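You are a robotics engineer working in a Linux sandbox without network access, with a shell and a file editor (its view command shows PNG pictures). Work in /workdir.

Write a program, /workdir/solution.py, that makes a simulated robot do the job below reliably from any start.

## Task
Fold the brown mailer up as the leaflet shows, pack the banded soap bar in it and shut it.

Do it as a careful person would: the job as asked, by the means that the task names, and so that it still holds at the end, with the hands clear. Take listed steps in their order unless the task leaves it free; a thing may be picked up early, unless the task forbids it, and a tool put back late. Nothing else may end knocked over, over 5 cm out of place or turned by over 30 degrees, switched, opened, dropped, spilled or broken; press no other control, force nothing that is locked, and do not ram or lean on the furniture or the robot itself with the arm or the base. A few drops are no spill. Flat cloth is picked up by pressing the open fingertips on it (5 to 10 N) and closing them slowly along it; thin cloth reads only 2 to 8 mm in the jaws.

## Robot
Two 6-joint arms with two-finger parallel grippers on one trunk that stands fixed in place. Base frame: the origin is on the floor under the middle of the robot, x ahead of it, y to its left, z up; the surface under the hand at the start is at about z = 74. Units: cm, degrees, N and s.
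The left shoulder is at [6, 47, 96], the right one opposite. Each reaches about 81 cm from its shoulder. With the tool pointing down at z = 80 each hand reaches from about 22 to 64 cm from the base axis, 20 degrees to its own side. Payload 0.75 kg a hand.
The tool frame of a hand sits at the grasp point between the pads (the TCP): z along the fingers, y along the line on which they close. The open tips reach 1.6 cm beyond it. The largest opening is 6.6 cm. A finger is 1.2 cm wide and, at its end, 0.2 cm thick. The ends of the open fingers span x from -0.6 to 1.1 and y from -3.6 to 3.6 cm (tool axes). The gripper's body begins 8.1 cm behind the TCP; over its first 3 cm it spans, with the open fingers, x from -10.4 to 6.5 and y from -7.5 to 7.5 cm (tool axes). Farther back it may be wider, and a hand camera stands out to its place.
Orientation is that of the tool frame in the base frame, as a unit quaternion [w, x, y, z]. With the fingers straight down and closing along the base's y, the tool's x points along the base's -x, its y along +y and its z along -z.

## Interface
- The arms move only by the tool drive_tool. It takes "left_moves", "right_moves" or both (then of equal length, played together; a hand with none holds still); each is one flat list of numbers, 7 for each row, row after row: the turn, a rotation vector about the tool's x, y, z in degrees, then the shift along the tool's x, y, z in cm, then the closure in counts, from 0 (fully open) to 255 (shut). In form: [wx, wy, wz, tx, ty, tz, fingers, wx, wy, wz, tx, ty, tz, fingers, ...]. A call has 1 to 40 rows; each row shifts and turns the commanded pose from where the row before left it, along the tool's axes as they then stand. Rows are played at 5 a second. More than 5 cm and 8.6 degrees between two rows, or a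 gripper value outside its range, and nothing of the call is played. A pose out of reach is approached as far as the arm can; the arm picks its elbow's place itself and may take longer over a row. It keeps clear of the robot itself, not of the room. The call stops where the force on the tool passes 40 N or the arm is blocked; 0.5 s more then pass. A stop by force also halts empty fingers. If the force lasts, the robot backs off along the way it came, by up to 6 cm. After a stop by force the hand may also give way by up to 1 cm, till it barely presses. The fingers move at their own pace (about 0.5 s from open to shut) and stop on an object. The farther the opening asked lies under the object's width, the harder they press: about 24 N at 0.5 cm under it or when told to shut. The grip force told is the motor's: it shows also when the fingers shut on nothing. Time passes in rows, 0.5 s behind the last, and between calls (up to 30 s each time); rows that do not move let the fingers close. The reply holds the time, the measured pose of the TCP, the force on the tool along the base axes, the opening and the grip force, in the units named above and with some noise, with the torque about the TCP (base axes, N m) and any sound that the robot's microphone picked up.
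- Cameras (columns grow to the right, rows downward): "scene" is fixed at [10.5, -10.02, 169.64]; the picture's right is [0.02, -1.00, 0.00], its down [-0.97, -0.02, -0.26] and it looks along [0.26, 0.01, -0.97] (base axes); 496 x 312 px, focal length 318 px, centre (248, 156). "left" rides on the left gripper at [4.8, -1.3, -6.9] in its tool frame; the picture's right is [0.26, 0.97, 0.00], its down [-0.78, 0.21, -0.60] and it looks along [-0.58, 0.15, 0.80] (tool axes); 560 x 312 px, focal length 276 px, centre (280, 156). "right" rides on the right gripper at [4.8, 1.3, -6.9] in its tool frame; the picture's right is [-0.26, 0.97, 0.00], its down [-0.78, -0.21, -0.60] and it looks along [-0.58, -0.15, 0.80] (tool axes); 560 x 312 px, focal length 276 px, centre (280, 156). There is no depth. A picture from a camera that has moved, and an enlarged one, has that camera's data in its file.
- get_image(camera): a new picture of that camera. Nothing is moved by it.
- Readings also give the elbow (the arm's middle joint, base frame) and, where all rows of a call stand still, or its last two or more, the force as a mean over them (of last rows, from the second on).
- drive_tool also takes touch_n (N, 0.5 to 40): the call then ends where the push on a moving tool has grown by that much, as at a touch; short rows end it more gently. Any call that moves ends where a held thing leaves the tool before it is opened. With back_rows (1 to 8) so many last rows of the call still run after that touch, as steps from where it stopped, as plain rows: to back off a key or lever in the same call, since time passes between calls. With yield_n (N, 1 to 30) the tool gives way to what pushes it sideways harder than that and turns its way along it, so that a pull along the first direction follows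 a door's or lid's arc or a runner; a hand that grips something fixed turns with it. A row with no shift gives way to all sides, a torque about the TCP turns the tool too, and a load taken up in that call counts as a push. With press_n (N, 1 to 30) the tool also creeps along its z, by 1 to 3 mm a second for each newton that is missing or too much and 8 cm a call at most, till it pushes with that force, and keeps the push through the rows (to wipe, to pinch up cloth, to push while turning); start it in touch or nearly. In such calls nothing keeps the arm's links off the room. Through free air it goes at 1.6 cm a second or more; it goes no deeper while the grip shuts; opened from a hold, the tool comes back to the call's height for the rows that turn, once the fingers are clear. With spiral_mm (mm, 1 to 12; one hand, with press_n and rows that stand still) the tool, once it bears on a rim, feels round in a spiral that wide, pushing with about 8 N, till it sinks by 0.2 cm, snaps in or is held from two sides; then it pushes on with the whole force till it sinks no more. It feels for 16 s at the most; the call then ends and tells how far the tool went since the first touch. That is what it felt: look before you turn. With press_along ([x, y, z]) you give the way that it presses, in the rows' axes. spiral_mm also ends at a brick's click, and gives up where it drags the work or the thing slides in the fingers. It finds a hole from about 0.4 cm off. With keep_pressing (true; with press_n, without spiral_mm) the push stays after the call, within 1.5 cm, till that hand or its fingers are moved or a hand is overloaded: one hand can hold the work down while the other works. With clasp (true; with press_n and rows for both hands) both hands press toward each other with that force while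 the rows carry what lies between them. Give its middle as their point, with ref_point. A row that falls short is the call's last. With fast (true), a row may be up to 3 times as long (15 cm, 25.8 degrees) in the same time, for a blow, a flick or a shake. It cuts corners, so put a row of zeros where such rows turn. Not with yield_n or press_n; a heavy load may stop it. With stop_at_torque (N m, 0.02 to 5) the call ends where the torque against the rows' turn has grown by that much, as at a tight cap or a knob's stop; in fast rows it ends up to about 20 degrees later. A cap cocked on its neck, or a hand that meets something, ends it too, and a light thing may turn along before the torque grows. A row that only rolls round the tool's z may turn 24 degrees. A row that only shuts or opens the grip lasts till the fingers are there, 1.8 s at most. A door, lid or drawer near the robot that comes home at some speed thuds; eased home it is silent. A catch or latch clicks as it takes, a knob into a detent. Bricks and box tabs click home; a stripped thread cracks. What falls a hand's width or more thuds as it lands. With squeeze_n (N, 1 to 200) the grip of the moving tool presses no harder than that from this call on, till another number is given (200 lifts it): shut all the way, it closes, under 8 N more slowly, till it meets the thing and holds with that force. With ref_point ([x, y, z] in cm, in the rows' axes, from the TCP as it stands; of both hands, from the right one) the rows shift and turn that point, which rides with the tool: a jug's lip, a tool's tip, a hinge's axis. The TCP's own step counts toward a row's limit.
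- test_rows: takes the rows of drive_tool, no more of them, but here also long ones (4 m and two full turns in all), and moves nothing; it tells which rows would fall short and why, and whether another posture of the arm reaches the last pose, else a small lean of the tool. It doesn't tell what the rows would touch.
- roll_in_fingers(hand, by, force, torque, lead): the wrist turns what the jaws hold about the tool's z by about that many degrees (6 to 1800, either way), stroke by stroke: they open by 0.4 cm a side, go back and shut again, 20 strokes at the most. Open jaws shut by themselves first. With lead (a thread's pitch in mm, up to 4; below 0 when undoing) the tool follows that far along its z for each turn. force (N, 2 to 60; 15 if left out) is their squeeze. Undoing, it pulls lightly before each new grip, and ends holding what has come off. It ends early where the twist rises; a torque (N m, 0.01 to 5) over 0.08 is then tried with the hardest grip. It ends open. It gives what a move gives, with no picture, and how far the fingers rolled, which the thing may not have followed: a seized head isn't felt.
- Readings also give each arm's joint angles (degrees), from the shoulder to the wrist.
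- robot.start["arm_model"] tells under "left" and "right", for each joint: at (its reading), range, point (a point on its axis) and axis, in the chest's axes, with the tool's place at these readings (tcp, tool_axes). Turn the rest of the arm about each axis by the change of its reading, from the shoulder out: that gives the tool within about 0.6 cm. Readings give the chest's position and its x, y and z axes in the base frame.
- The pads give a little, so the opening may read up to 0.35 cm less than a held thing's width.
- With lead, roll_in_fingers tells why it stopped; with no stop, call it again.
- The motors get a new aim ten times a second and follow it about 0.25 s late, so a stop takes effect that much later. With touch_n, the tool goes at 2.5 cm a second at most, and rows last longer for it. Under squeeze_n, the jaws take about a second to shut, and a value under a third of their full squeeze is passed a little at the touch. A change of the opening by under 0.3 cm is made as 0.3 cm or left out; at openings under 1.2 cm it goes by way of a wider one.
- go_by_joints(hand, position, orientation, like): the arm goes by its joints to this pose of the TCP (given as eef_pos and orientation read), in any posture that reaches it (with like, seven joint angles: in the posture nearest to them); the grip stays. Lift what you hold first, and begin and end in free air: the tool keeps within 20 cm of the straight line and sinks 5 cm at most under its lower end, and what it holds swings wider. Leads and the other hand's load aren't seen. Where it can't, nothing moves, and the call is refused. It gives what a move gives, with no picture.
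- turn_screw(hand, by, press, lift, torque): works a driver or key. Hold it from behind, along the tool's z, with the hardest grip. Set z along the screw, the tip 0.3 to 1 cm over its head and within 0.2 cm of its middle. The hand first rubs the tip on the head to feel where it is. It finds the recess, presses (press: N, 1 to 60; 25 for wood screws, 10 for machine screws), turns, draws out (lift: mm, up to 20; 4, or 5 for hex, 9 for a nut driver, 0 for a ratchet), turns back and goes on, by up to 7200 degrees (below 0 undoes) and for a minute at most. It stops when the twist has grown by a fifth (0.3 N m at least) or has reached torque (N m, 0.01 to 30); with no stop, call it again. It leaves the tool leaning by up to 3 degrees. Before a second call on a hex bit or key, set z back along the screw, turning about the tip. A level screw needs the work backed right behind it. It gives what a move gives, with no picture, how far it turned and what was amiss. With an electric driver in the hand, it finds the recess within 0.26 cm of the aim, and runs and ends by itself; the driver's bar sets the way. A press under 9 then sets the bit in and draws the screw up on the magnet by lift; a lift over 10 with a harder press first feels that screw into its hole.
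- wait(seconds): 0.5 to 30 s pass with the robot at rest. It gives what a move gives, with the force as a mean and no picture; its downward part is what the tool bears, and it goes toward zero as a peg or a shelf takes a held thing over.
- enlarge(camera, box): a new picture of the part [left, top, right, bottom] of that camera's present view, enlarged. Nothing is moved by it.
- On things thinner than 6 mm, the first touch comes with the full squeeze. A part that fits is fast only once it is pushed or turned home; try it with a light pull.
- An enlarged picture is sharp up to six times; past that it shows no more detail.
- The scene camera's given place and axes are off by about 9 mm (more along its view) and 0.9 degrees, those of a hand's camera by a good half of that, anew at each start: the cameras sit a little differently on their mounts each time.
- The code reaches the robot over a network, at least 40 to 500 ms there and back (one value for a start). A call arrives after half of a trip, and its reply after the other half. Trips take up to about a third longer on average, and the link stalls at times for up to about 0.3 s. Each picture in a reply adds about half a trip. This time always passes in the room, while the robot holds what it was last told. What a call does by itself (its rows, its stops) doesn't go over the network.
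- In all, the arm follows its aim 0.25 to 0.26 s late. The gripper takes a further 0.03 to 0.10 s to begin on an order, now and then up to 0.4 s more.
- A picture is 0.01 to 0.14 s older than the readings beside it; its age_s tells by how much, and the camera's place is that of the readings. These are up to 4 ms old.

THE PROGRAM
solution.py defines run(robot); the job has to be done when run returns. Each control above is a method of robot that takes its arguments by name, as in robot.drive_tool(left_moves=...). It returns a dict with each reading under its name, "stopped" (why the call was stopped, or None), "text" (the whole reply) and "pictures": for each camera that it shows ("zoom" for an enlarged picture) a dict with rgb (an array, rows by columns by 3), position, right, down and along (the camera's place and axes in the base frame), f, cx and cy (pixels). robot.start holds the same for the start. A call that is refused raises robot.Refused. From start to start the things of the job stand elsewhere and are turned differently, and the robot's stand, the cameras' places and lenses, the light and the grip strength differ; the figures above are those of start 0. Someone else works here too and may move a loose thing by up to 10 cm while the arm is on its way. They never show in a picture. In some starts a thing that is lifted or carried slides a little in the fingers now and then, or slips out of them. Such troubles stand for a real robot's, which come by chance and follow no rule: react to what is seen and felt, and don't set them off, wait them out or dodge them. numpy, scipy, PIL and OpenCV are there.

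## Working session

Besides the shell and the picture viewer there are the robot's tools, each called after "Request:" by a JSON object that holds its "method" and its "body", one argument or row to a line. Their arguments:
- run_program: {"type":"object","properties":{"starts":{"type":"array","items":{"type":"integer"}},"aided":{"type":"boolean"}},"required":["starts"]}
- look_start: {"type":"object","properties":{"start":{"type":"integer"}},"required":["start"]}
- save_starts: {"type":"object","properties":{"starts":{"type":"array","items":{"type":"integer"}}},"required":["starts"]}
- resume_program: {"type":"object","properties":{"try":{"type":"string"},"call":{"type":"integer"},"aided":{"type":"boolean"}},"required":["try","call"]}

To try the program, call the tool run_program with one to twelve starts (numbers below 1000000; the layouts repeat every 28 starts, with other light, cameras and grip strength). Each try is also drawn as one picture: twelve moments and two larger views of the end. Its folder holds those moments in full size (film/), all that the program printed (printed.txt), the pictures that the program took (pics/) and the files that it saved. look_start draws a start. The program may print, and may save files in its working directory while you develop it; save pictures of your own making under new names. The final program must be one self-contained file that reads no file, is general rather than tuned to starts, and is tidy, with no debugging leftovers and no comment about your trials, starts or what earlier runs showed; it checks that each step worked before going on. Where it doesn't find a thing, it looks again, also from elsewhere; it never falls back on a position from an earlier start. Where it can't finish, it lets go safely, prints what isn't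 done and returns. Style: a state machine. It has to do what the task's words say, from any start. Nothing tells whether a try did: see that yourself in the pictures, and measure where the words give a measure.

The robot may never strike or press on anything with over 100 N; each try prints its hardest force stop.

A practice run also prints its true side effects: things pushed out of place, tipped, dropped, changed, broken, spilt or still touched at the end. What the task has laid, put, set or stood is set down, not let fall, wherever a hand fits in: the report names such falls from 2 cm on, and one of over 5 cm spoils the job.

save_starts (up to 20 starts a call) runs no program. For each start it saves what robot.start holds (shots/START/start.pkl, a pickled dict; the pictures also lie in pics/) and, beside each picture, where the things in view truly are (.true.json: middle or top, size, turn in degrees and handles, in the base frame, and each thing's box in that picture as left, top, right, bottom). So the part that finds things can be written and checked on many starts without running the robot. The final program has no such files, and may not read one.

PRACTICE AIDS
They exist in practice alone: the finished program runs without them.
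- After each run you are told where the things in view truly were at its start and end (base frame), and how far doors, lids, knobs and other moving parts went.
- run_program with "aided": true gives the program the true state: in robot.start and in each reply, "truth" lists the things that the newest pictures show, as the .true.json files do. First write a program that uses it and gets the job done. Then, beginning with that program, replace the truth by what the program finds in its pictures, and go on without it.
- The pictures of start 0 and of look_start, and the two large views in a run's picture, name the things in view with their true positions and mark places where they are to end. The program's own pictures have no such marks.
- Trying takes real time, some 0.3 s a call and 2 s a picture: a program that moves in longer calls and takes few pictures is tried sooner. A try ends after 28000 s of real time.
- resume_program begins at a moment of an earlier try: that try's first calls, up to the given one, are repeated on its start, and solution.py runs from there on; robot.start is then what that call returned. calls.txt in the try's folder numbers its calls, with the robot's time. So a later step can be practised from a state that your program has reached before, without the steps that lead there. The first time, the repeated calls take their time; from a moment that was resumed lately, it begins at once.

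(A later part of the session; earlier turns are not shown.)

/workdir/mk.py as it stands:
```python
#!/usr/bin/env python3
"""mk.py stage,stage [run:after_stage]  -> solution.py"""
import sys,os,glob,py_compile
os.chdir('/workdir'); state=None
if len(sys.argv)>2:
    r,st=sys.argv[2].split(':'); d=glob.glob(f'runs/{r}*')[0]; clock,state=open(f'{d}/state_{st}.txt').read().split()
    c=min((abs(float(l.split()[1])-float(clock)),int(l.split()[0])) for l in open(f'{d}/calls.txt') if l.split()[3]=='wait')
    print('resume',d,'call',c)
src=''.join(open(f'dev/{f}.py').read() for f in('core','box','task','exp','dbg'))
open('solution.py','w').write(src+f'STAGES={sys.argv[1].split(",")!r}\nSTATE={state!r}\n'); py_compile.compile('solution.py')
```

Request:
{"method": "resume_program", "body": {
  "try": "runs/032_start5",
  "call": 27,
  "aided": true
}}

```text
start 5: the program crashed; ended at 56 s after 4 calls; force stops 0; side effects: none; picture: runs/034_start5/film.png
truly, at the start (base frame, cm): brown mailer middle [32.4, -4.2, 74.1], turned -85.0 degrees; banded soap bar middle [46.8, -27.5, 75.5], turned 14.0 degrees; brown mailer inside top [32.8, -4.1, 74.3], turned -85.0 degrees; brown mailer left outer wall middle [31.4, 7.4, 74.1], turned to -0.0 degrees (shut 90.0, open 0.0); brown mailer left wall top middle [31.1, 10.5, 74.1], turned to -0.0 degrees (shut 90.0, open 0.0); brown mailer left back ear middle [39.2, 7.2, 74.1], turned to 0.0 degrees (shut 90.0, open 0.0); brown mailer left inner wall middle [30.8, 13.5, 74.1], turned to -0.0 degrees (shut 90.0, open 0.0); brown mailer left front ear middle [23.7, 5.9, 74.1], turned to -0.0 degrees (shut 90.0, open 0.0); guest soap middle [44.8, -37.0, 76.7], turned -93.0 degrees; brown mailer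 back wall middle [40.3, -3.5, 74.1], turned to -0.0 degrees (shut 90.0, open 0.0); guest soap middle [38.8, -37.0, 76.7], turned -88.0 degrees; brown mailer left lid wing middle [47.2, 6.8, 74.1], turned to 0.0 degrees (shut 90.0, open 0.0); brown mailer front wall middle [24.5, -4.8, 74.1], turned to 0.0 degrees (shut 90.0, open 0.0); guest soap middle [32.8, -37.0, 76.7], turned -92.0 degrees; brown mailer lid middle [48.0, -2.8, 74.1], turned to -0.0 degrees (shut 90.0, open 0.0); brown mailer right inner wall middle [33.9, -21.8, 74.1], turned to -0.0 degrees (shut 90.0, open 0.0)
truly, at the end (base frame, cm): brown mailer middle [34.2, 0.0, 74.2], turned -78.0 degrees; banded soap bar middle [46.8, -27.5, 75.5], turned 14.0 degrees; brown mailer inside top [34.6, 0.1, 74.3], turned -78.0 degrees; brown mailer back wall middle [42.0, 1.6, 74.2], turned to -0.0 degrees (shut 90.0, open 0.0); brown mailer front wall middle [26.5, -1.6, 74.1], turned to 0.0 degrees (shut 90.0, open 0.0); brown mailer right outer wall middle [36.6, -11.4, 74.2], turned to 0.0 degrees (shut 90.0, open 0.0); brown mailer right back ear middle [44.1, -8.9, 74.2], turned to 0.0 degrees (shut 90.0, open 0.0); brown mailer left outer wall middle [31.8, 11.3, 74.2], turned to 0.0 degrees (shut 90.0, open 0.0); brown mailer left back ear middle [39.6, 12.1, 74.2], turned to 0.0 degrees (shut 90.0, open 0.0); brown mailer right front ear middle [28.9, -12.1, 74.2], turned to 0.0 degrees (shut 90.0, open 0.0); brown mailer right wall top middle [37.3, -14.4, 74.2], turned to -0.0 degrees (shut 90.0, open 0.0); brown mailer left front ear middle [24.4, 8.9, 74.2], turned to 0.0 degrees (shut 90.0, open 0.0); brown mailer lid middle [49.6, 3.2, 74.2], turned to 0.0 degrees (shut 90.0, open 0.0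); brown mailer left wall top middle [31.2, 14.4, 74.2], turned to -0.0 degrees (shut 90.0, open 0.0); brown mailer right inner wall middle [37.9, -17.3, 74.2], turned to -0.0 degrees (shut 90.0, open 0.0); brown mailer right lid wing middle [51.6, -6.2, 74.2], turned to 0.0 degrees (shut 90.0, open 0.0)
truly, parts that move: brown mailer left outer wall turns from 90 (shut) to 0 (open) degrees: -0 at the start, -0 to -0 on the way, 0 at the end; brown mailer left wall top turns from 90 (shut) to 0 (open) degrees: -0 at the start, -0 to -0 on the way, -0 at the end; brown mailer left back ear turns from 90 (shut) to 0 (open) degrees: 0 at the start, 0 to 0 on the way, 0 at the end; brown mailer left inner wall turns from 90 (shut) to 0 (open) degrees: -0 at the start, -0 to -0 on the way, -0 at the end; brown mailer left front ear turns from 90 (shut) to 0 (open) degrees: -0 at the start, -0 to -0 on the way, 0 at the end; brown mailer back wall turns from 90 (shut) to 0 (open) degrees: -0 at the start, -0 to -0 on the way, -0 at the end; brown mailer left lid wing turns from 90 (shut) to 0 (open) degrees: 0 at the start, 0 to 0 on the way, 0 at the end; brown mailer front wall turns from 90 (shut) to 0 (open) degrees: 0 at the start, 0 to 0 on the way, 0 at the end
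Traceback (most recent call last):
  File "solution.py", line 551, in run
    getattr(job,'s_'+name)(); job.save(name)
    ~~~~~~~~~~~~~~~~~~~~~~^^
  File "solution.py", line 485, in s_four
    s.hold("right", Aim(b.point(0.5, 1, CARD), b.axes(lean(0, 42), (-1, 0, 0)), SHUT), 24)
    ~~~~~~^^^^^^^^^^^^^^^^^^^^^^^^^^^^^^^^^^^^^^^^^^^^^^^^^^^^^^^^^^^^^^^^^^^^^^^^^^^^^^^^
  File "solution.py", line 440, in hold
    self.hands.move({name: [aim, aim.but(push=(0, 0, -force))]}, step=0.5, free=False)
    ~~~~~~~~~~~~~~~^^^^^^^^^^^^^^^^^^^^^^^^^^^^^^^^^^^^^^^^^^^^^^^^^^^^^^^^^^^^^^^^^^^
  File "solution.py", line 306, in move
    self._follow(*self._trace(ways, step), free, dwell, **options)
    ~~~~~~~~~~~~^^^^^^^^^^^^^^^^^^^^^^^^^^^^^^^^^^^^^^^^^^^^^^^^^^
  File "solution.py", line 294, in _follow
    self._play(commands, **options)
    ~~~~~~~~~~^^^^^^^^^^^^^^^^^^^^^
  File "solution.py", line 268, in _play
    self._take(self.robot.drive_tool(**moves, **options))
               ~~~~~~~~~~~~~~~~~~~~~^^^^^^^^^^^^^^^^^^^^
Refused: row 3 steps farther than a row can; nothing moved
```

```bash
cd /workdir && d=$(ls -d runs/* | tail -1); cat $d/out.txt
```

```text
(no output)
```

```bash
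cd /workdir; ls; ls dev runs | head -100; wc -l dev/*.py mk.py mock.py
```

```text
__pycache__
dev
geo1.py
mk.py
mk.sh
mock.py
pics
rect.py
runs
sheet.py
shots
solution.py
start0
dev:
an1.py
an2.py
an3.py
an4.py
an5.py
box.py
coll.py
core.py
dbg.py
e1.py
e10.py
e11.py
e2.py
e3.py
e4.py
e5.py
e6.py
e7.py
e8.py
e9.py
exp.py
kin.py
lib0.py
task.py
vis0.py

runs:
002_start1
003_start1
004_start0
005_start0
006_start5
007_start5
008_start5
009_start5
010_start5
010_start6
010_start8
011_start5
011_start8
012_start5
013_start5
014_start5
015_start5
016_start5
017_start5
018_start5
019_start5
020_start5
021_start5
022_start5
023_start5
024_start5
025_start5
026_start5
027_start5
028_start5
029_start5
030_start5
031_start5
032_start5
033_start5
034_start5
   16 dev/an1.py
   26 dev/an2.py
   42 dev/an3.py
   29 dev/an4.py
   22 dev/an5.py
   63 dev/box.py
   56 dev/coll.py
  335 dev/core.py
   59 dev/dbg.py
   10 dev/e1.py
   28 dev/e10.py
   16 dev/e11.py
   19 dev/e2.py
   12 dev/e3.py
   32 dev/e4.py
   28 dev/e5.py
   21 dev/e6.py
   28 dev/e7.py
   29 dev/e8.py
   20 dev/e9.py
   10 dev/exp.py
   33 dev/kin.py
  112 dev/lib0.py
   84 dev/task.py
   71 dev/vis0.py
   10 mk.py
   61 mock.py
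 1272 total
```

```bash
cd /workdir; cat dev/core.py dev/box.py
```

```text
import cv2
import numpy as np
from scipy import ndimage
from scipy.optimize import least_squares
from scipy.spatial.transform import Rotation

HANDS = ("left", "right")
SIDE = {"left": 1, "right": -1}
TABLE = 74.0
UP = np.array([0.0, 0.0, 1.0])


class Trouble(Exception):
    """A step did not come out as it should."""


class Slipped(Trouble):
    """What a hand held has left its fingers."""


# ---------------------------------------------------------------- geometry

def vec(*values):
    return np.array(values, float)


def unit(v):
    v = np.asarray(v, float)
    return v / np.linalg.norm(v)


def cross(a, b):
    return a[..., [1, 2, 0]] * b[..., [2, 0, 1]] - a[..., [2, 0, 1]] * b[..., [1, 2, 0]]


def turn(rotvec):
    """Rotation matrix of a rotation vector given in degrees."""
    x, y, z = rotvec
    size = (x * x + y * y + z * z) ** 0.5
    if size < 1e-9:
        return np.eye(3)
    k = np.array([[0, -z, y], [z, 0, -x], [-y, x, 0]]) / size
    angle = np.radians(size)
    return np.eye(3) + np.sin(angle) * k + (1 - np.cos(angle)) * (k @ k)


def rotvec(R):
    """Rotation vector, in degrees, of a rotation matrix."""
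    v = vec(R[2, 1] - R[1, 2], R[0, 2] - R[2, 0], R[1, 0] - R[0, 1]) / 2
    sine, cosine = np.sqrt(v @ v), (R[0, 0] + R[1, 1] + R[2, 2] - 1) / 2
    if cosine < -0.9:
        return np.degrees(Rotation.from_matrix(R).as_rotvec())
    return np.degrees(v * (np.arctan2(sine, cosine) / sine if sine > 1e-9 else 1.0))


def rx(a):
    return turn((a, 0, 0))


def ry(a):
    return turn((0, a, 0))


def rz(a):
    return turn((0, 0, a))


def sin(a):
    return np.sin(np.radians(a))


def cos(a):
    return np.cos(np.radians(a))


def wrap(a):
    return (a + 180.0) % 360.0 - 180.0


def tool_axes(z, x):
    """Tool frame with the fingers along z and its x axis as near to x as can be."""
    z = unit(z)
    x = np.asarray(x, float)
    x = unit(x - z * (x @ z))
    return np.column_stack([x, cross(z, x), z])


DOWN = tool_axes((0, 0, -1), (-1, 0, 0))


# ---------------------------------------------------------------- arms

JOINTS = [0, 1, 3, 4, 5, 6]
FRICTION = vec(0.15, 0.75, 0.25, 0.15, 0.25, 0.15)       # lag of each joint, degrees
STIFFNESS = vec(43, 265, 227, 10.4, 37, 10.4) * 1.5      # N m / rad
FULL_GAP = 6.6
OPEN, SHUT = 0, 255
TIP = vec(0.45, 0.0, 1.6)                                # end of the shut fingers, tool axes


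def finger_tip(finger, gap=FULL_GAP):
    """End of the pad of the finger on the tool's +y (1) or -y (-1) side."""
    return TIP + vec(0, finger * gap / 2, 0)


def closure(gap):
    return float(np.clip(SHUT * (1 - gap / FULL_GAP), OPEN, SHUT))


class Aim:
    """Where the tool point `at` is to be, the tool's axes, the closure, and the push there (N)."""

    def __init__(self, point, R, grip=None, at=TIP, push=(0, 0, 0)):
        self.point, self.R, self.grip = np.array(point, float), R, grip
        self.at, self.push = np.array(at, float), np.array(push, float)

    @property
    def tcp(self):
        return self.point - self.R @ self.at

    def but(self, shift=(0, 0, 0), **changes):
        fields = dict(point=self.point + shift, R=self.R, grip=self.grip, at=self.at, push=self.push)
        return Aim(**{**fields, **changes})


class Arm:
    """One arm: its kinematics, its calibration, and what it was last told."""

    def __init__(self, name, start):
        model = start["arm_model"][name]
        chest = vec(*start["chest position"])
        self.name = name
        self.zero = vec(*model["at"])[JOINTS]
        self.limits = np.array(model["range"], float)[JOINTS]
        self.axes = np.array([unit(model["axis"][j]) for j in JOINTS])
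        self.points = np.array(model["point"], float)[JOINTS] + chest
        self.home = (vec(*model["tcp"]) + chest, Rotation.from_matrix(np.array(model["tool_axes"]).T).as_matrix())
        self.offsets, self.shift = np.zeros(6), np.zeros(3)     # true angles and base against the readings
        self.bias, self.friction = np.zeros(6), FRICTION.copy()  # what a command has to lead by
        self.read(start)
        self.command = self.chain(self.q)[:2]
        self.aim = Aim(*self.pose(), OPEN, at=(0, 0, 0))
        self.goal = self.q.copy()

    def read(self, reply):
        w, x, y, z = reply[self.name + "_orientation"]
        angles = vec(*reply[self.name + "_joint angles"])[JOINTS]
        self.q = self.solve(vec(*reply[self.name + "_eef_pos"]), Rotation.from_quat([x, y, z, w]).as_matrix(), angles)
        self.gap = reply[self.name + "_finger_gap"]
        self.force = vec(*reply[self.name + "_ft_force"])

    def chain(self, q):
        R, t = np.eye(3), np.zeros(3)
        axes, points = np.empty((6, 3)), np.empty((6, 3))
        for j in range(6):
            axes[j], points[j] = R @ self.axes[j], R @ self.points[j] + t
            R = R @ turn(self.axes[j] * (q[j] - self.zero[j]))
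            t = points[j] - R @ self.points[j]
        return R @ self.home[0] + t, R @ self.home[1], axes, points

    def solve(self, p, R, q):
        q = np.array(q, float)
        for _ in range(30):
            p1, R1, axes, points = self.chain(q)
            error = np.concatenate([p - p1, 20 * np.radians(rotvec(R @ R1.T))])
            if error @ error < 1e-5:
                break
            J = np.vstack([cross(axes, p1 - points).T, 20 * axes.T])
            step = np.linalg.solve(J.T @ J + 0.01 * np.eye(6), J.T @ error)
            q += np.degrees(step * min(1.0, 0.4 / max(np.abs(step).max(), 1e-9)))
        return q

    def pose(self, q=None):
        """True pose of the TCP at these joint readings."""
        p, R = self.chain((self.q if q is None else q) + self.offsets)[:2]
        return p + self.shift, R

    def where(self, at=None):
        p, R = self.pose()
        return p + R @ (self.aim.at if at is None else at)

    def miss(self):
        """From the aim to where its tool point truly is."""
        return self.where() - self.aim.point

    def posture(self, p, R):
        """Rough joint angles for a pose: elbow up, wrist bent downward."""
        wrist = p - 20 * R[:, 2] - self.points[1]
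        reach = np.linalg.norm(wrist)
        half = np.degrees(np.arccos(min(reach / 60.6, 1.0)))
        rise = np.degrees(np.arcsin(wrist[2] / reach))
        q = vec(np.degrees(np.arctan2(wrist[1], wrist[0])) * self.axes[0, 2], 78.7 - rise - half, 2 * half + 11.3, 0, 0, 0)
        axes = self.chain(q)[2]
        forearm = unit(axes[3] * np.sign(axes[3] @ wrist))
        under = cross(axes[4], forearm)
        q[3] = np.degrees(np.arctan2(R[:, 2] @ cross(axes[3], under), R[:, 2] @ under))
        q[4] = np.degrees(np.arccos(np.clip(R[:, 2] @ forearm, -1, 1)))
        _, bent, axes, _ = self.chain(q)
        q[5] = rotvec(R @ bent.T) @ axes[5]
        return q

    def readings_for(self, p, R, near=None):
        seed = self.posture(p - self.shift, R) if near is None else near + self.offsets
        q = self.solve(p - self.shift, R, seed) - self.offsets
        beyond = (q < self.limits[:, 0] + 2) | (q > self.limits[:, 1] - 2)
        if beyond.any() or np.linalg.norm(self.pose(q)[0] - p) > 0.1:
            raise Trouble(f"the {self.name} hand does not reach {np.round(p, 1)}")
        return q

    def give(self, q, at, push):
        """How far the joints yield to their own weight and to a push at a tool point (degrees)."""
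        p, R, axes, points = self.chain(q)
        levers = cross(axes, p + R @ at - points) / 100
        sag = cross(axes, p - 10 * R[:, 2] - points)[:, 2] * vec(0, 0.017, 0.02, 0.04, 0.05, 0)
        return np.degrees(levers @ push / STIFFNESS) + sag


class Hands:
    """Both arms, driven along true poses with their friction and sag made up for."""

    def __init__(self, robot):
        self.robot = robot
        self.arms = {name: Arm(name, robot.start) for name in HANDS}
        for arm in self.arms.values():
            arm.bias = -arm.give(arm.q, TIP, np.zeros(3))
        self.heard = []

    def __getitem__(self, name):
        return self.arms[name]

    def _take(self, reply):
        self.reply = reply
        for arm in self.arms.values():
            arm.read(reply)

    def _trace(self, ways, step):
        """Joint readings, tool point, push and closure for every row of the ways."""
        rows = {name: [] for name in ways}
        last = {name: self[name].aim for name in ways}
        q = {name: self[name].goal for name in ways}
        for i in range(max(len(way) for way in ways.values())):
            legs, count = {}, 1
            for name, way in ways.items():
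                a, b = last[name], way[min(i, len(way) - 1)]
                b = b.but(grip=a.grip) if b.grip is None else b
                begin, swing = a.tcp + a.R @ b.at, rotvec(a.R.T @ b.R)
                legs[name], last[name] = (a, b, begin, swing), b
                count = max(count, np.linalg.norm(b.point - begin) / step, np.linalg.norm(swing) / min(6.5, 6 * step))
            count = int(np.ceil(count - 1e-6))
            for name, (a, b, begin, swing) in legs.items():
                for f in np.arange(1, count + 1) / count:
                    R = a.R @ turn(swing * f)
                    q[name] = self[name].readings_for(begin + (b.point - begin) * f - R @ b.at, R, q[name])
                    rows[name].append((q[name], b.at, a.push + (b.push - a.push) * f, a.grip + (b.grip - a.grip) * f))
        return rows, last

    def _play(self, commands, **options):
        """Send commanded poses (p, R, closure), as many for each hand, as rows."""
        count = len(next(iter(commands.values())))
        for first in range(0, count, 40):
            moves, ends = {}, {}
            for name, poses in commands.items():
                (p0, R0), flat = self[name].command, []
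                for p, R, grip in poses[first:first + 40]:
                    flat += [*rotvec(R0.T @ R), *(R0.T @ (p - p0)), grip]
                    p0, R0 = p, R
                moves[name + "_moves"], ends[name] = [float(v) for v in flat], (p0, R0)
            self._take(self.robot.drive_tool(**moves, **options))
            if self.reply["stopped"]:
                for name in commands:
                    self._restart(self[name])
                if "left the tool" in self.reply["stopped"]:
                    raise Slipped("what was held has left the fingers")
                raise Trouble(f"a move was stopped: {self.reply['stopped']}")
            for name in commands:
                self[name].command = ends[name]

    @staticmethod
    def _restart(arm):
        """After a stop the command is where the hand is."""
        arm.command, arm.goal = arm.chain(arm.q)[:2], arm.q.copy()
        arm.aim = Aim(*arm.pose(), closure(arm.gap), at=(0, 0, 0))

    def _follow(self, rows, last, free, dwell, **options):
        commands, slip = {}, {}
        for name, trace in rows.items():
            arm, poses = self[name], []
            before, slip[name] = arm.q if free else arm.goal, np.zeros(6)
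            for q, at, push, grip in trace:
                slip[name] = np.clip(slip[name] + (q - before) / 0.05, -1, 1)
                rest, before = q + arm.bias + arm.give(q, at, push), q
                poses.append((*arm.chain(rest + arm.friction * slip[name])[:2], grip))
            commands[name] = poses + poses[-1:] * dwell + [(*arm.chain(rest)[:2], grip)]
        self._play(commands, **options)
        for name, trace in rows.items():
            arm = self[name]
            arm.aim, arm.goal = last[name], trace[-1][0]
            if free:
                short = np.clip(arm.goal - arm.q, -1.0, 1.0)
                arm.bias += 0.35 * short
                arm.friction = np.clip(arm.friction + 0.15 * short * slip[name], 0.3 * FRICTION, 2.5 * FRICTION)

    def move(self, ways, step=2.5, free=True, dwell=1, **options):
        """Move each named hand straight through its aims, `step` cm a row. In free air the miss is learnt."""
        ways = {name: [way] if isinstance(way, Aim) else list(way) for name, way in ways.items()}
        self._follow(*self._trace(ways, step), free, dwell, **options)

    def travel(self, ways):
        """Swing each named hand through its aims by the joints."""
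        ways = {name: [way] if isinstance(way, Aim) else list(way) for name, way in ways.items()}
        rows, last = {name: [] for name in ways}, {name: self[name].aim for name in ways}
        q = {name: self[name].goal for name in ways}
        for i in range(max(len(way) for way in ways.values())):
            legs, count = {}, 1
            for name, way in ways.items():
                arm, a, b = self[name], last[name], way[min(i, len(way) - 1)]
                last[name] = b = b.but(grip=a.grip) if b.grip is None else b
                legs[name] = (q[name], arm.readings_for(b.tcp, b.R), a.grip, b)
                q[name] = legs[name][1]
                poses = [arm.chain(v)[:2] for v in np.linspace(*legs[name][:2], 9)]
                for (p0, R0), (p1, R1) in zip(poses, poses[1:]):
                    count = max(count, 8 * np.linalg.norm(p1 - p0) / 3.0, 8 * np.linalg.norm(rotvec(R0.T @ R1)) / 6.5)
            count = int(np.ceil(count))
            for name, (begin, end, grip, b) in legs.items():
                rows[name] += [(begin + (end - begin) * f, b.at, np.zeros(3), grip + (b.grip - grip) * f)
                               for f in np.arange(1, count + 1) / count]
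        self._follow(rows, last, True, 1)

    def settle(self, *names, within=0.12):
        """Bring hands that stand in free air onto their aims."""
        for _ in range(6):
            off = [name for name in names if np.linalg.norm(self[name].miss()) > within]
            if not off:
                return
            self.move({name: self[name].aim for name in off})


# ---------------------------------------------------------------- the mailer

CARD = 0.3


def _panels():
    """name: (parent, a point on its crease, the way out across the crease, outline) on the flat blank."""
    def across(*half):
        return [*half, *[(x, -y) for x, y in half[::-1]]]

    def along(*half):
        return [*half, *[(-x, y) for x, y in half[::-1]]]

    panels = {
        "base": (None, (-5.15, 0), (1, 0), across((-5.15, 8.82), (5.14, 8.82))),
        "front": ("base", (-5.15, 0), (-1, 0), across((-10.6, 8.55), (-5.15, 8.55))),
        "back": ("base", (5.14, 0), (1, 0), across((5.14, 8.55), (10.65, 8.55))),
        "lid": ("back", (10.65, 0), (1, 0), across((10.65, 7.8), (20.61, 7.8))),
        "tuck": ("lid", (20.61, 0), (1, 0), across((20.61, 7.3), (23.6, 7.3), (24.5, 7.05), (25.2, 6.4), (25.45, 5.5))),
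    }
    ear = [(5.5, 8.5), (5.5, 12.95), (5.85, 13.3), (8.85, 13.3), (10.3, 10.7), (10.45, 8.5)]
    wing = [(10.8, 7.72), (10.9, 8.2), (11.4, 9.3), (12.3, 10.35), (13.6, 11.4), (15.25, 12.38), (18.35, 12.38), (20.0, 7.72)]
    for side, s in SIDE.items():
        for name, parent, crease, outline in (
                ("front ear", "front", 8.5, [(-x, y) for x, y in ear]),
                ("back ear", "back", 8.5, ear),
                ("wing", "lid", 7.72, wing),
                ("outer", "base", 8.82, along((-5.25, 8.82), (-5.25, 14.34))),
                ("top", f"{side} outer", 14.34, along((-4.92, 14.34), (-4.92, 15.01))),
                ("inner", f"{side} top", 15.01, along((-4.92, 15.01), (-4.6, 20.38)))):
            panels[f"{side} {name}"] = (parent, (0, s * crease), (0, s), [(x, s * y) for x, y in outline])
    return panels


PANELS = _panels()


class Mailer:
    """Where the mailer's base lies, and how far each crease is folded."""

    def __init__(self, x, y, yaw):
        self.centre, self.yaw = vec(x, y, TABLE), yaw
        self.folds = dict.fromkeys(PANELS, 0.0)     # under "base": its tilt about the front crease

    def frame(self, panel="base", folds=None):
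        """Rotation and shift that take points of the flat blank to where that panel has them."""
        parent, crease, out, _ = PANELS[panel]
        R, t = self.frame(parent, folds) if parent else (rz(self.yaw), self.centre)
        fold = turn(cross(vec(*out, 0), UP) * (folds or {}).get(panel, self.folds[panel]))
        pivot = vec(*crease, CARD / 2)
        return R @ fold, t + R @ (pivot - fold @ pivot)

    def point(self, x, y, z, panel="base", folds=None):
        R, t = self.frame(panel, folds)
        return t + R @ vec(x, y, z)

    def way(self, x, y, z):
        return rz(self.yaw) @ vec(x, y, z)

    def axes(self, z, x):
        return tool_axes(self.way(*z), self.way(*x))
```

```bash
cd /workdir; cat dev/task.py dev/exp.py dev/dbg.py mk.py mock.py
```

```text
# ---------------------------------------------------------------- the job

OTHER = {"left": "right", "right": "left"}
PLACE = vec(34.0, 1.0, 10.0)
SPRING = 18.0


def lean(forward, sideways):
    """Direction of fingers that point down, tipped this far ahead and to the left (degrees)."""
    size = np.hypot(forward, sideways)
    return vec(forward * sin(size) / max(size, 1e-9), sideways * sin(size) / max(size, 1e-9), -cos(size))


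class Job:
    def __init__(self, robot):
        self.robot, self.hands = robot, Hands(robot)
        self.box = None

    def on(self, panel, folds, spot, R, grip=None, **more):
        return Aim(self.box.point(*spot, panel, folds), R, grip, **more)

    def park(self, *names):
        self.hands.travel({name: Aim((32, 2 + 28 * SIDE[name], 92), DOWN, OPEN) for name in names})

    def approach(self, aims, back=6.0, near=1.0):
        """Bring hands from afar to just short of their aims, along the fingers."""
        self.hands.travel({name: aim.but(-back * aim.R[:, 2] + 2 * UP) for name, aim in aims.items()})
        self.hands.move({name: aim.but(-near * aim.R[:, 2]) for name, aim in aims.items()}, step=1.5)
        self.hands.settle(*aims)

    def withdraw(self, *names, back=6.0, up=2.0):
        ways = {}
        for name in names:
            aim = self.hands[name].aim.but(push=(0, 0, 0))
            ways[name] = [aim.but(-0.6 * aim.R[:, 2]), aim.but(-back * aim.R[:, 2] + up * UP)]
        self.hands.move(ways, step=1.5)

    def hold(self, name, aim, force=16.0):
        self.approach({name: aim})
        self.hands.move({name: [aim, aim.but(push=(0, 0, -force))]}, step=0.5, free=False)

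    def drag(self):
        def aims(box, push=(0, 0, 0)):
            return {name: Aim(box.point(7.5, 10.5 * s, CARD), box.axes(lean(0, -12 * s), (-1, 0, 0)), SHUT, push=push)
                    for name, s in SIDE.items()}
        begin = vec(*self.box.centre[:2], self.box.yaw)
        self.approach(aims(self.box))
        self.hands.move(aims(self.box), step=0.5, free=False)
        way = [aims(Mailer(*pose), (0, 0, -9)) for pose in np.linspace(begin, PLACE, 6)]
        self.hands.move({name: [both[name] for both in way] for name in HANDS}, step=0.6, free=False, dwell=2)
        self.box = Mailer(*PLACE)
        self.withdraw(*HANDS)

    def pry(self, name, panel, spot, out, camera, folds, push=5.0):
        """Set a pad against the edge at `spot`, which faces `out`, and lift it by friction through the folds."""
        box, hands = self.box, self.hands
        out = unit(vec(*out, 0))
        upright = box.axes((0, 0, -1), camera)
        at = finger_tip(np.sign(upright[:, 1] @ box.way(*out)), FULL_GAP + 0.2)
        R = turn(10 * cross(UP, box.way(*out))) @ upright

        def aim(fold, off=0.0, force=0.0, down=0.0):
            normal = box.frame(panel, fold)[0] @ out
            return self.on(panel, fold, vec(*spot, 0) + off * out, R, OPEN, at=at, push=-force * normal - down * UP)
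        self.approach({name: aim({}, 0.6)})
        hands.move({name: [aim({}, 0.6), aim({}, 0.6, 0, 6), aim({}, 0, 0, 6), aim({}, 0, push / 2, 8), aim({}, 0, push, 10), aim({}, 0, push, 16)]}, step=0.4, free=False)
        hands.move({name: [aim({}, 0, push, 6)] + [aim(fold, 0, push) for fold in folds]}, step=1.6, free=False, dwell=0)
        self.note("pried", name)
        hands.move({name: [aim(folds[-1]), aim(folds[-1], 1.5)]}, free=False)
        self.withdraw(name, back=4.0)

    def s_drag(self):
        self.drag()
        self.park(*HANDS)
        self.look()

    def s_lift(self):
        box = self.box
        self.hold("right", Aim(box.point(-6.6, 0, CARD), box.axes(lean(0, 35), (-1, 0, 0)), SHUT), 24)
        self.note("held", "right", cam=False)
        self.pry("left", "left wing", (19.3, 9.77), (0.94, 0.34), (-0.34, 0.94, 0), [{"base": a, "front": a} for a in (2, 6, 12, 18, 24)])
        self.note("free", cam=False)
def s_four(s):
    b=s.box
    s.hold("right", Aim(b.point(0.5, 1, CARD), b.axes(lean(0, 42), (-1, 0, 0)), SHUT), 24)
    s.pry('left','front',(-10.6,6.0),(-1,0),(0,1,0),[{'front':a} for a in (4,15,30,45)]); s.note('free',cam=False)
    s.pry("left", "left wing", (19.3, 9.77), (0.94, 0.34), (-0.34, 0.94, 0), [{"back": a} for a in (2, 8, 14, 20, 26, 32)],push=4); s.note('free',cam=False)
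    s.pry('left','left inner',(-2.2,20.38),(0,1),(-1,0,0),[{'left outer':a} for a in (2,9,16,23,30)],push=4); s.note('free',cam=False)
    s.withdraw('right'); s.park(*HANDS); s.look()
    s.hold("left", Aim(b.point(-1, -1, CARD), b.axes(lean(0, -35), (-1, 0, 0)), SHUT), 24)
    s.pry('right','right inner',(-2.2,-20.38),(0,-1),(-1,0,0),[{'right outer':a} for a in (2,9,16,23,30)],push=4); s.note('free',cam=False)
Job.s_four=s_four

# ---------------------------------------------------------------- development aids
import pickle, time, base64, zlib
from PIL import Image
np.set_printoptions(precision=2,suppress=True,linewidth=200)
NAMES={'front wall':'front','back wall':'back','lid':'lid','tuck flap':'tuck'}
for _s in HANDS: NAMES.update({f'{_s} outer wall':f'{_s} outer',f'{_s} wall top':f'{_s} top',f'{_s} inner wall':f'{_s} inner',f'{_s} lid wing':f'{_s} wing',f'{_s} front ear':f'{_s} front ear',f'{_s} back ear':f'{_s} back ear'})
def short(k): return k if ' ' not in k else k[0].upper()+''.join(w[0] for w in k.split()[1:])
CAL5={'left':([-1.32,-0.05,-0.6,3.87,-1.38,1.66],[-0.96,0.24,-0.08]),'right':([-0.21,-0.04,-0.06,0.91,-3.68,0.61],[-1.23,-0.22,0.02])}
class Dev(Job):
    """the job run on the truth"""
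    def __init__(s,robot,state=None):
        s.n=0; s.sc=None; s.things={}; s.out=open('out.txt','w')
        if state:
            s.robot=robot; d=pickle.loads(zlib.decompress(base64.b64decode(state)))
            s.hands=Hands.__new__(Hands); s.hands.robot=robot; s.hands.arms={}
            for h,v in d['arms'].items():
                a=Arm.__new__(Arm); a.__dict__.update(v); a.aim=Aim(**v['aim']); s.hands.arms[h]=a
            s.box=Mailer(0,0,0); s.box.__dict__.update(d['box']); s.__dict__.update(d['job'])
            return
        Job.__init__(s,robot); s.box=Mailer(0,0,0); s.take(robot.start)
        for h,(o,sh) in CAL5.items():
            a=s.hands[h]; a.offsets=np.array(o); a.shift=np.array(sh); a.aim=Aim(*a.pose(),OPEN,at=(0,0,0))
    def say(s,*a): print(*a,file=s.out,flush=True)
    def save(s,tag):
        arms={h:{**a.__dict__,'aim':{k:getattr(a.aim,k) for k in('point','R','grip','at','push')}} for h,a in s.hands.arms.items()}
        job={k:v for k,v in s.__dict__.items() if k not in('robot','hands','box','out')}
        s.hands._take(s.robot.wait(seconds=0.5))
        open(f'state_{tag}.txt','w').write(f"{s.hands.reply['clock']} "+base64.b64encode(zlib.compress(pickle.dumps(dict(arms=arms,box=s.box.__dict__,job=job)))).decode())
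    def take(s,r):
        fresh={}; names=[]
        for t in r.get('truth',[]):
            s.things[t['name']]=t; k=NAMES.get(t['name'][13:]); names.append(k or t['name'])
            if k: fresh[k]=t['now']
        s.box.folds.update(fresh); s.tilt=-1
        if 'brown mailer' in names:
            t=s.things['brown mailer']; s.box.folds['base']=0; s.box.centre=vec(*t['centre'][:2],TABLE); s.box.yaw=s.box.yaw+(t['yaw']+90-s.box.yaw+90)%180-90; s.tilt=(t['tilt'],t['centre'][2])
        return fresh
    def snap(s,tag='',P=(3,0,4),half=15,cam=None,take=True):
        s.n+=1
        if cam: r=s.robot.get_image(camera=cam); p=r['pictures'][cam]
        else:
            if s.sc is None: s.sc={k:v for k,v in s.robot.get_image(camera='scene')['pictures']['scene'].items() if k!='rgb'}
            c=s.sc; q=s.box.point(*P)-c['position']; d=q@c['along']; u=c['cx']+c['f']*(q@c['right'])/d; v=c['cy']+c['f']*(q@c['down'])/d; h=half*c['f']/d
            r=s.robot.enlarge(camera='scene',box=[int(round(b)) for b in(max(0,u-h*1.59),max(0,v-h),min(496,u+h*1.59),min(312,v+h))]); p=r['pictures']['zoom']
        Image.fromarray(p['rgb']).save(f'v_{s.n:03d}_{tag}.png')
        keep=(s.box.centre.copy(),s.box.yaw,dict(s.box.folds)); fresh=s.take(r)
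        s.say(f'[{s.n}]',tag,'M',s.box.centre[:2],round(s.box.yaw,1),s.tilt,' '.join(f'{short(k)}={v:.0f}' for k,v in sorted(fresh.items()) if abs(v)>1.5))
        if not take: s.box.centre,s.box.yaw=keep[:2]; s.box.folds.update(keep[2])
    def look(s,*a,**k): s.snap('look',half=20)
    def note(s,tag,*names,cam=True):
        for n in names:
            a=s.hands[n]; s.say('  ',tag,n[0],'miss',a.miss(),'F',np.round(a.force),'gap',a.gap)
        s.snap(tag,cam=names[0] if cam is True and names else cam or None,take=False)
def run(robot):
    job=Dev(robot,STATE)
    if not STATE: job.park(*HANDS); job.look()
    for name in STAGES:
        getattr(job,'s_'+name)(); job.save(name)
#!/usr/bin/env python3
"""mk.py stage,stage [run:after_stage]  -> solution.py"""
import sys,os,glob,py_compile
os.chdir('/workdir'); state=None
if len(sys.argv)>2:
    r,st=sys.argv[2].split(':'); d=glob.glob(f'runs/{r}*')[0]; clock,state=open(f'{d}/state_{st}.txt').read().split()
    c=min((abs(float(l.split()[1])-float(clock)),int(l.split()[0])) for l in open(f'{d}/calls.txt') if l.split()[3]=='wait')
    print('resume',d,'call',c)
src=''.join(open(f'dev/{f}.py').read() for f in('core','box','task','exp','dbg'))
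open('solution.py','w').write(src+f'STAGES={sys.argv[1].split(",")!r}\nSTATE={state!r}\n'); py_compile.compile('solution.py')
#!/usr/bin/env python3
"""mock.py stages [first stage to report] [dx dy dyaw]: reach and clearances without the simulator"""
import sys,pickle,inspect
exec(''.join(open(f'/workdir/dev/{f}.py').read() for f in('core','box','task','exp','coll')))
np.set_printoptions(precision=0,suppress=True,linewidth=200)
stages=sys.argv[1].split(','); first=sys.argv[2] if len(sys.argv)>2 else stages[0]; off=[float(v) for v in sys.argv[3:6]] or [0,0,0]
class Rob:
    wait=lambda s,**k:None
    start=pickle.load(open('/workdir/shots/5/start.pkl','rb'))
frames=[]; loud=[False]
class Mock(Job):
    def look(s,*a,**k): pass
    def snap(s,*a,**k): s.note(a[0] if a else "")
    def say(s,*a): pass
    def note(s,tag,*a,**k):
        if loud[0]:
            im=draw_state(s.hands,s.box,{h:s.hands[h].q for h in HANDS},{h:s.hands[h].gap for h in HANDS}); cv2.putText(im,tag,(5,15),0,.5,(0,0,0)); frames.append(im)
    def on(s,panel,folds,*a,**k):
        r=Job.on(s,panel,folds,*a,**k); r.folds=folds; return r
job=Mock(Rob()); H=job.hands; job.box=Mailer(32.4,-4.2,5)
move0=Hands.move
def follow(rows,last,free,dwell,**o):
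    worst={}; q5=[]; n=len(next(iter(rows.values())))
    for i in range(n):
        for h,tr in rows.items(): a=H[h]; a.q=a.goal=tr[i][0]; a.gap=FULL_GAP*(1-tr[i][3]/255); q5.append(a.q)
        if loud[0] and (i%2==0 or i==n-1) and (not tagged[0] or i==n-1):
            for k,v in clearances(H,job.box,{h:H[h].q for h in HANDS},{h:H[h].gap for h in HANDS},list(rows),getattr(job,'extra',{})).items(): worst[k]=min(worst.get(k,9),v)
    for h in rows: H[h].aim=last[h]
    acc[0]+=n; acc[1]+=q5
    for k,v in worst.items(): acc[2][k]=min(acc[2].get(k,9),v)
H._follow=follow; tagged=[False]; acc=[0,[],{}]
def report(names):
    q=np.array(acc[1]); bad={k:v for k,v in acc[2].items() if v<(0.25 if 'finger' in k and '/r.' not in k else 1.2)}
    warn=' '.join(f'q{j+1}={q[:,j].min():.0f}..{q[:,j].max():.0f}' for j,(lo,hi) in {1:(-50,64),2:(28,160),3:(-160,160),4:(14,120),5:(-165,165)}.items() if q[:,j].min()<lo or q[:,j].max()>hi)
    if loud[0] and (bad or warn):
        st=[f for f in inspect.stack()[2:] if f.function not in('<module>',)]
        print(' ','<'.join(f'{f.function}:{f.lineno-L0}' for f in st[:2]),''.join(n[0] for n in names),warn,' '.join(f'{k}={v:.1f}' for k,v in sorted(bad.items(),key=lambda t:t[1])[:7]))
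    acc[1]=[]; acc[2]={}
L0=sum(open(f'/workdir/dev/{f}.py').read().count('\n') for f in('core','box'))
def move(ways,**o):
    ways={h:[w] if isinstance(w,Aim) else list(w) for h,w in ways.items()}; keep=dict(job.box.folds)
    for i in range(max(map(len,ways.values()))):
        leg={h:w[min(i,len(w)-1)] for h,w in ways.items()}; tagged[0]=False
        for a in leg.values():
            if getattr(a,'folds',None): job.box.folds.update(a.folds); tagged[0]=True
        move0(H,leg,**o)
    tagged[0]=False; report(ways)
def travel(ways): Hands.travel(H,ways); report(ways)
H.move=move; H.travel=travel
job.park(*HANDS)
for name in stages:
    loud[0]|=name==first
    if loud[0]: print(name)
    n=acc[0]
    try: getattr(job,'s_'+name)()
    except Trouble as e:
        import traceback; print('TROUBLE',e,[f'{f.name}:{f.lineno-L0}' for f in traceback.extract_tb(e.__traceback__) if f.lineno>L0]); break
    if name=='drag': job.box.centre+=[off[0],off[1],0]; job.box.yaw+=off[2]
print('rows',acc[0])
if frames:
    frames=frames[:8]; frames+=[frames[0]*0+255]*(len(frames)%2); cv2.imwrite('/tmp/m.png',np.vstack([np.hstack(frames[i:i+2]) for i in range(0,len(frames),2)]))
```

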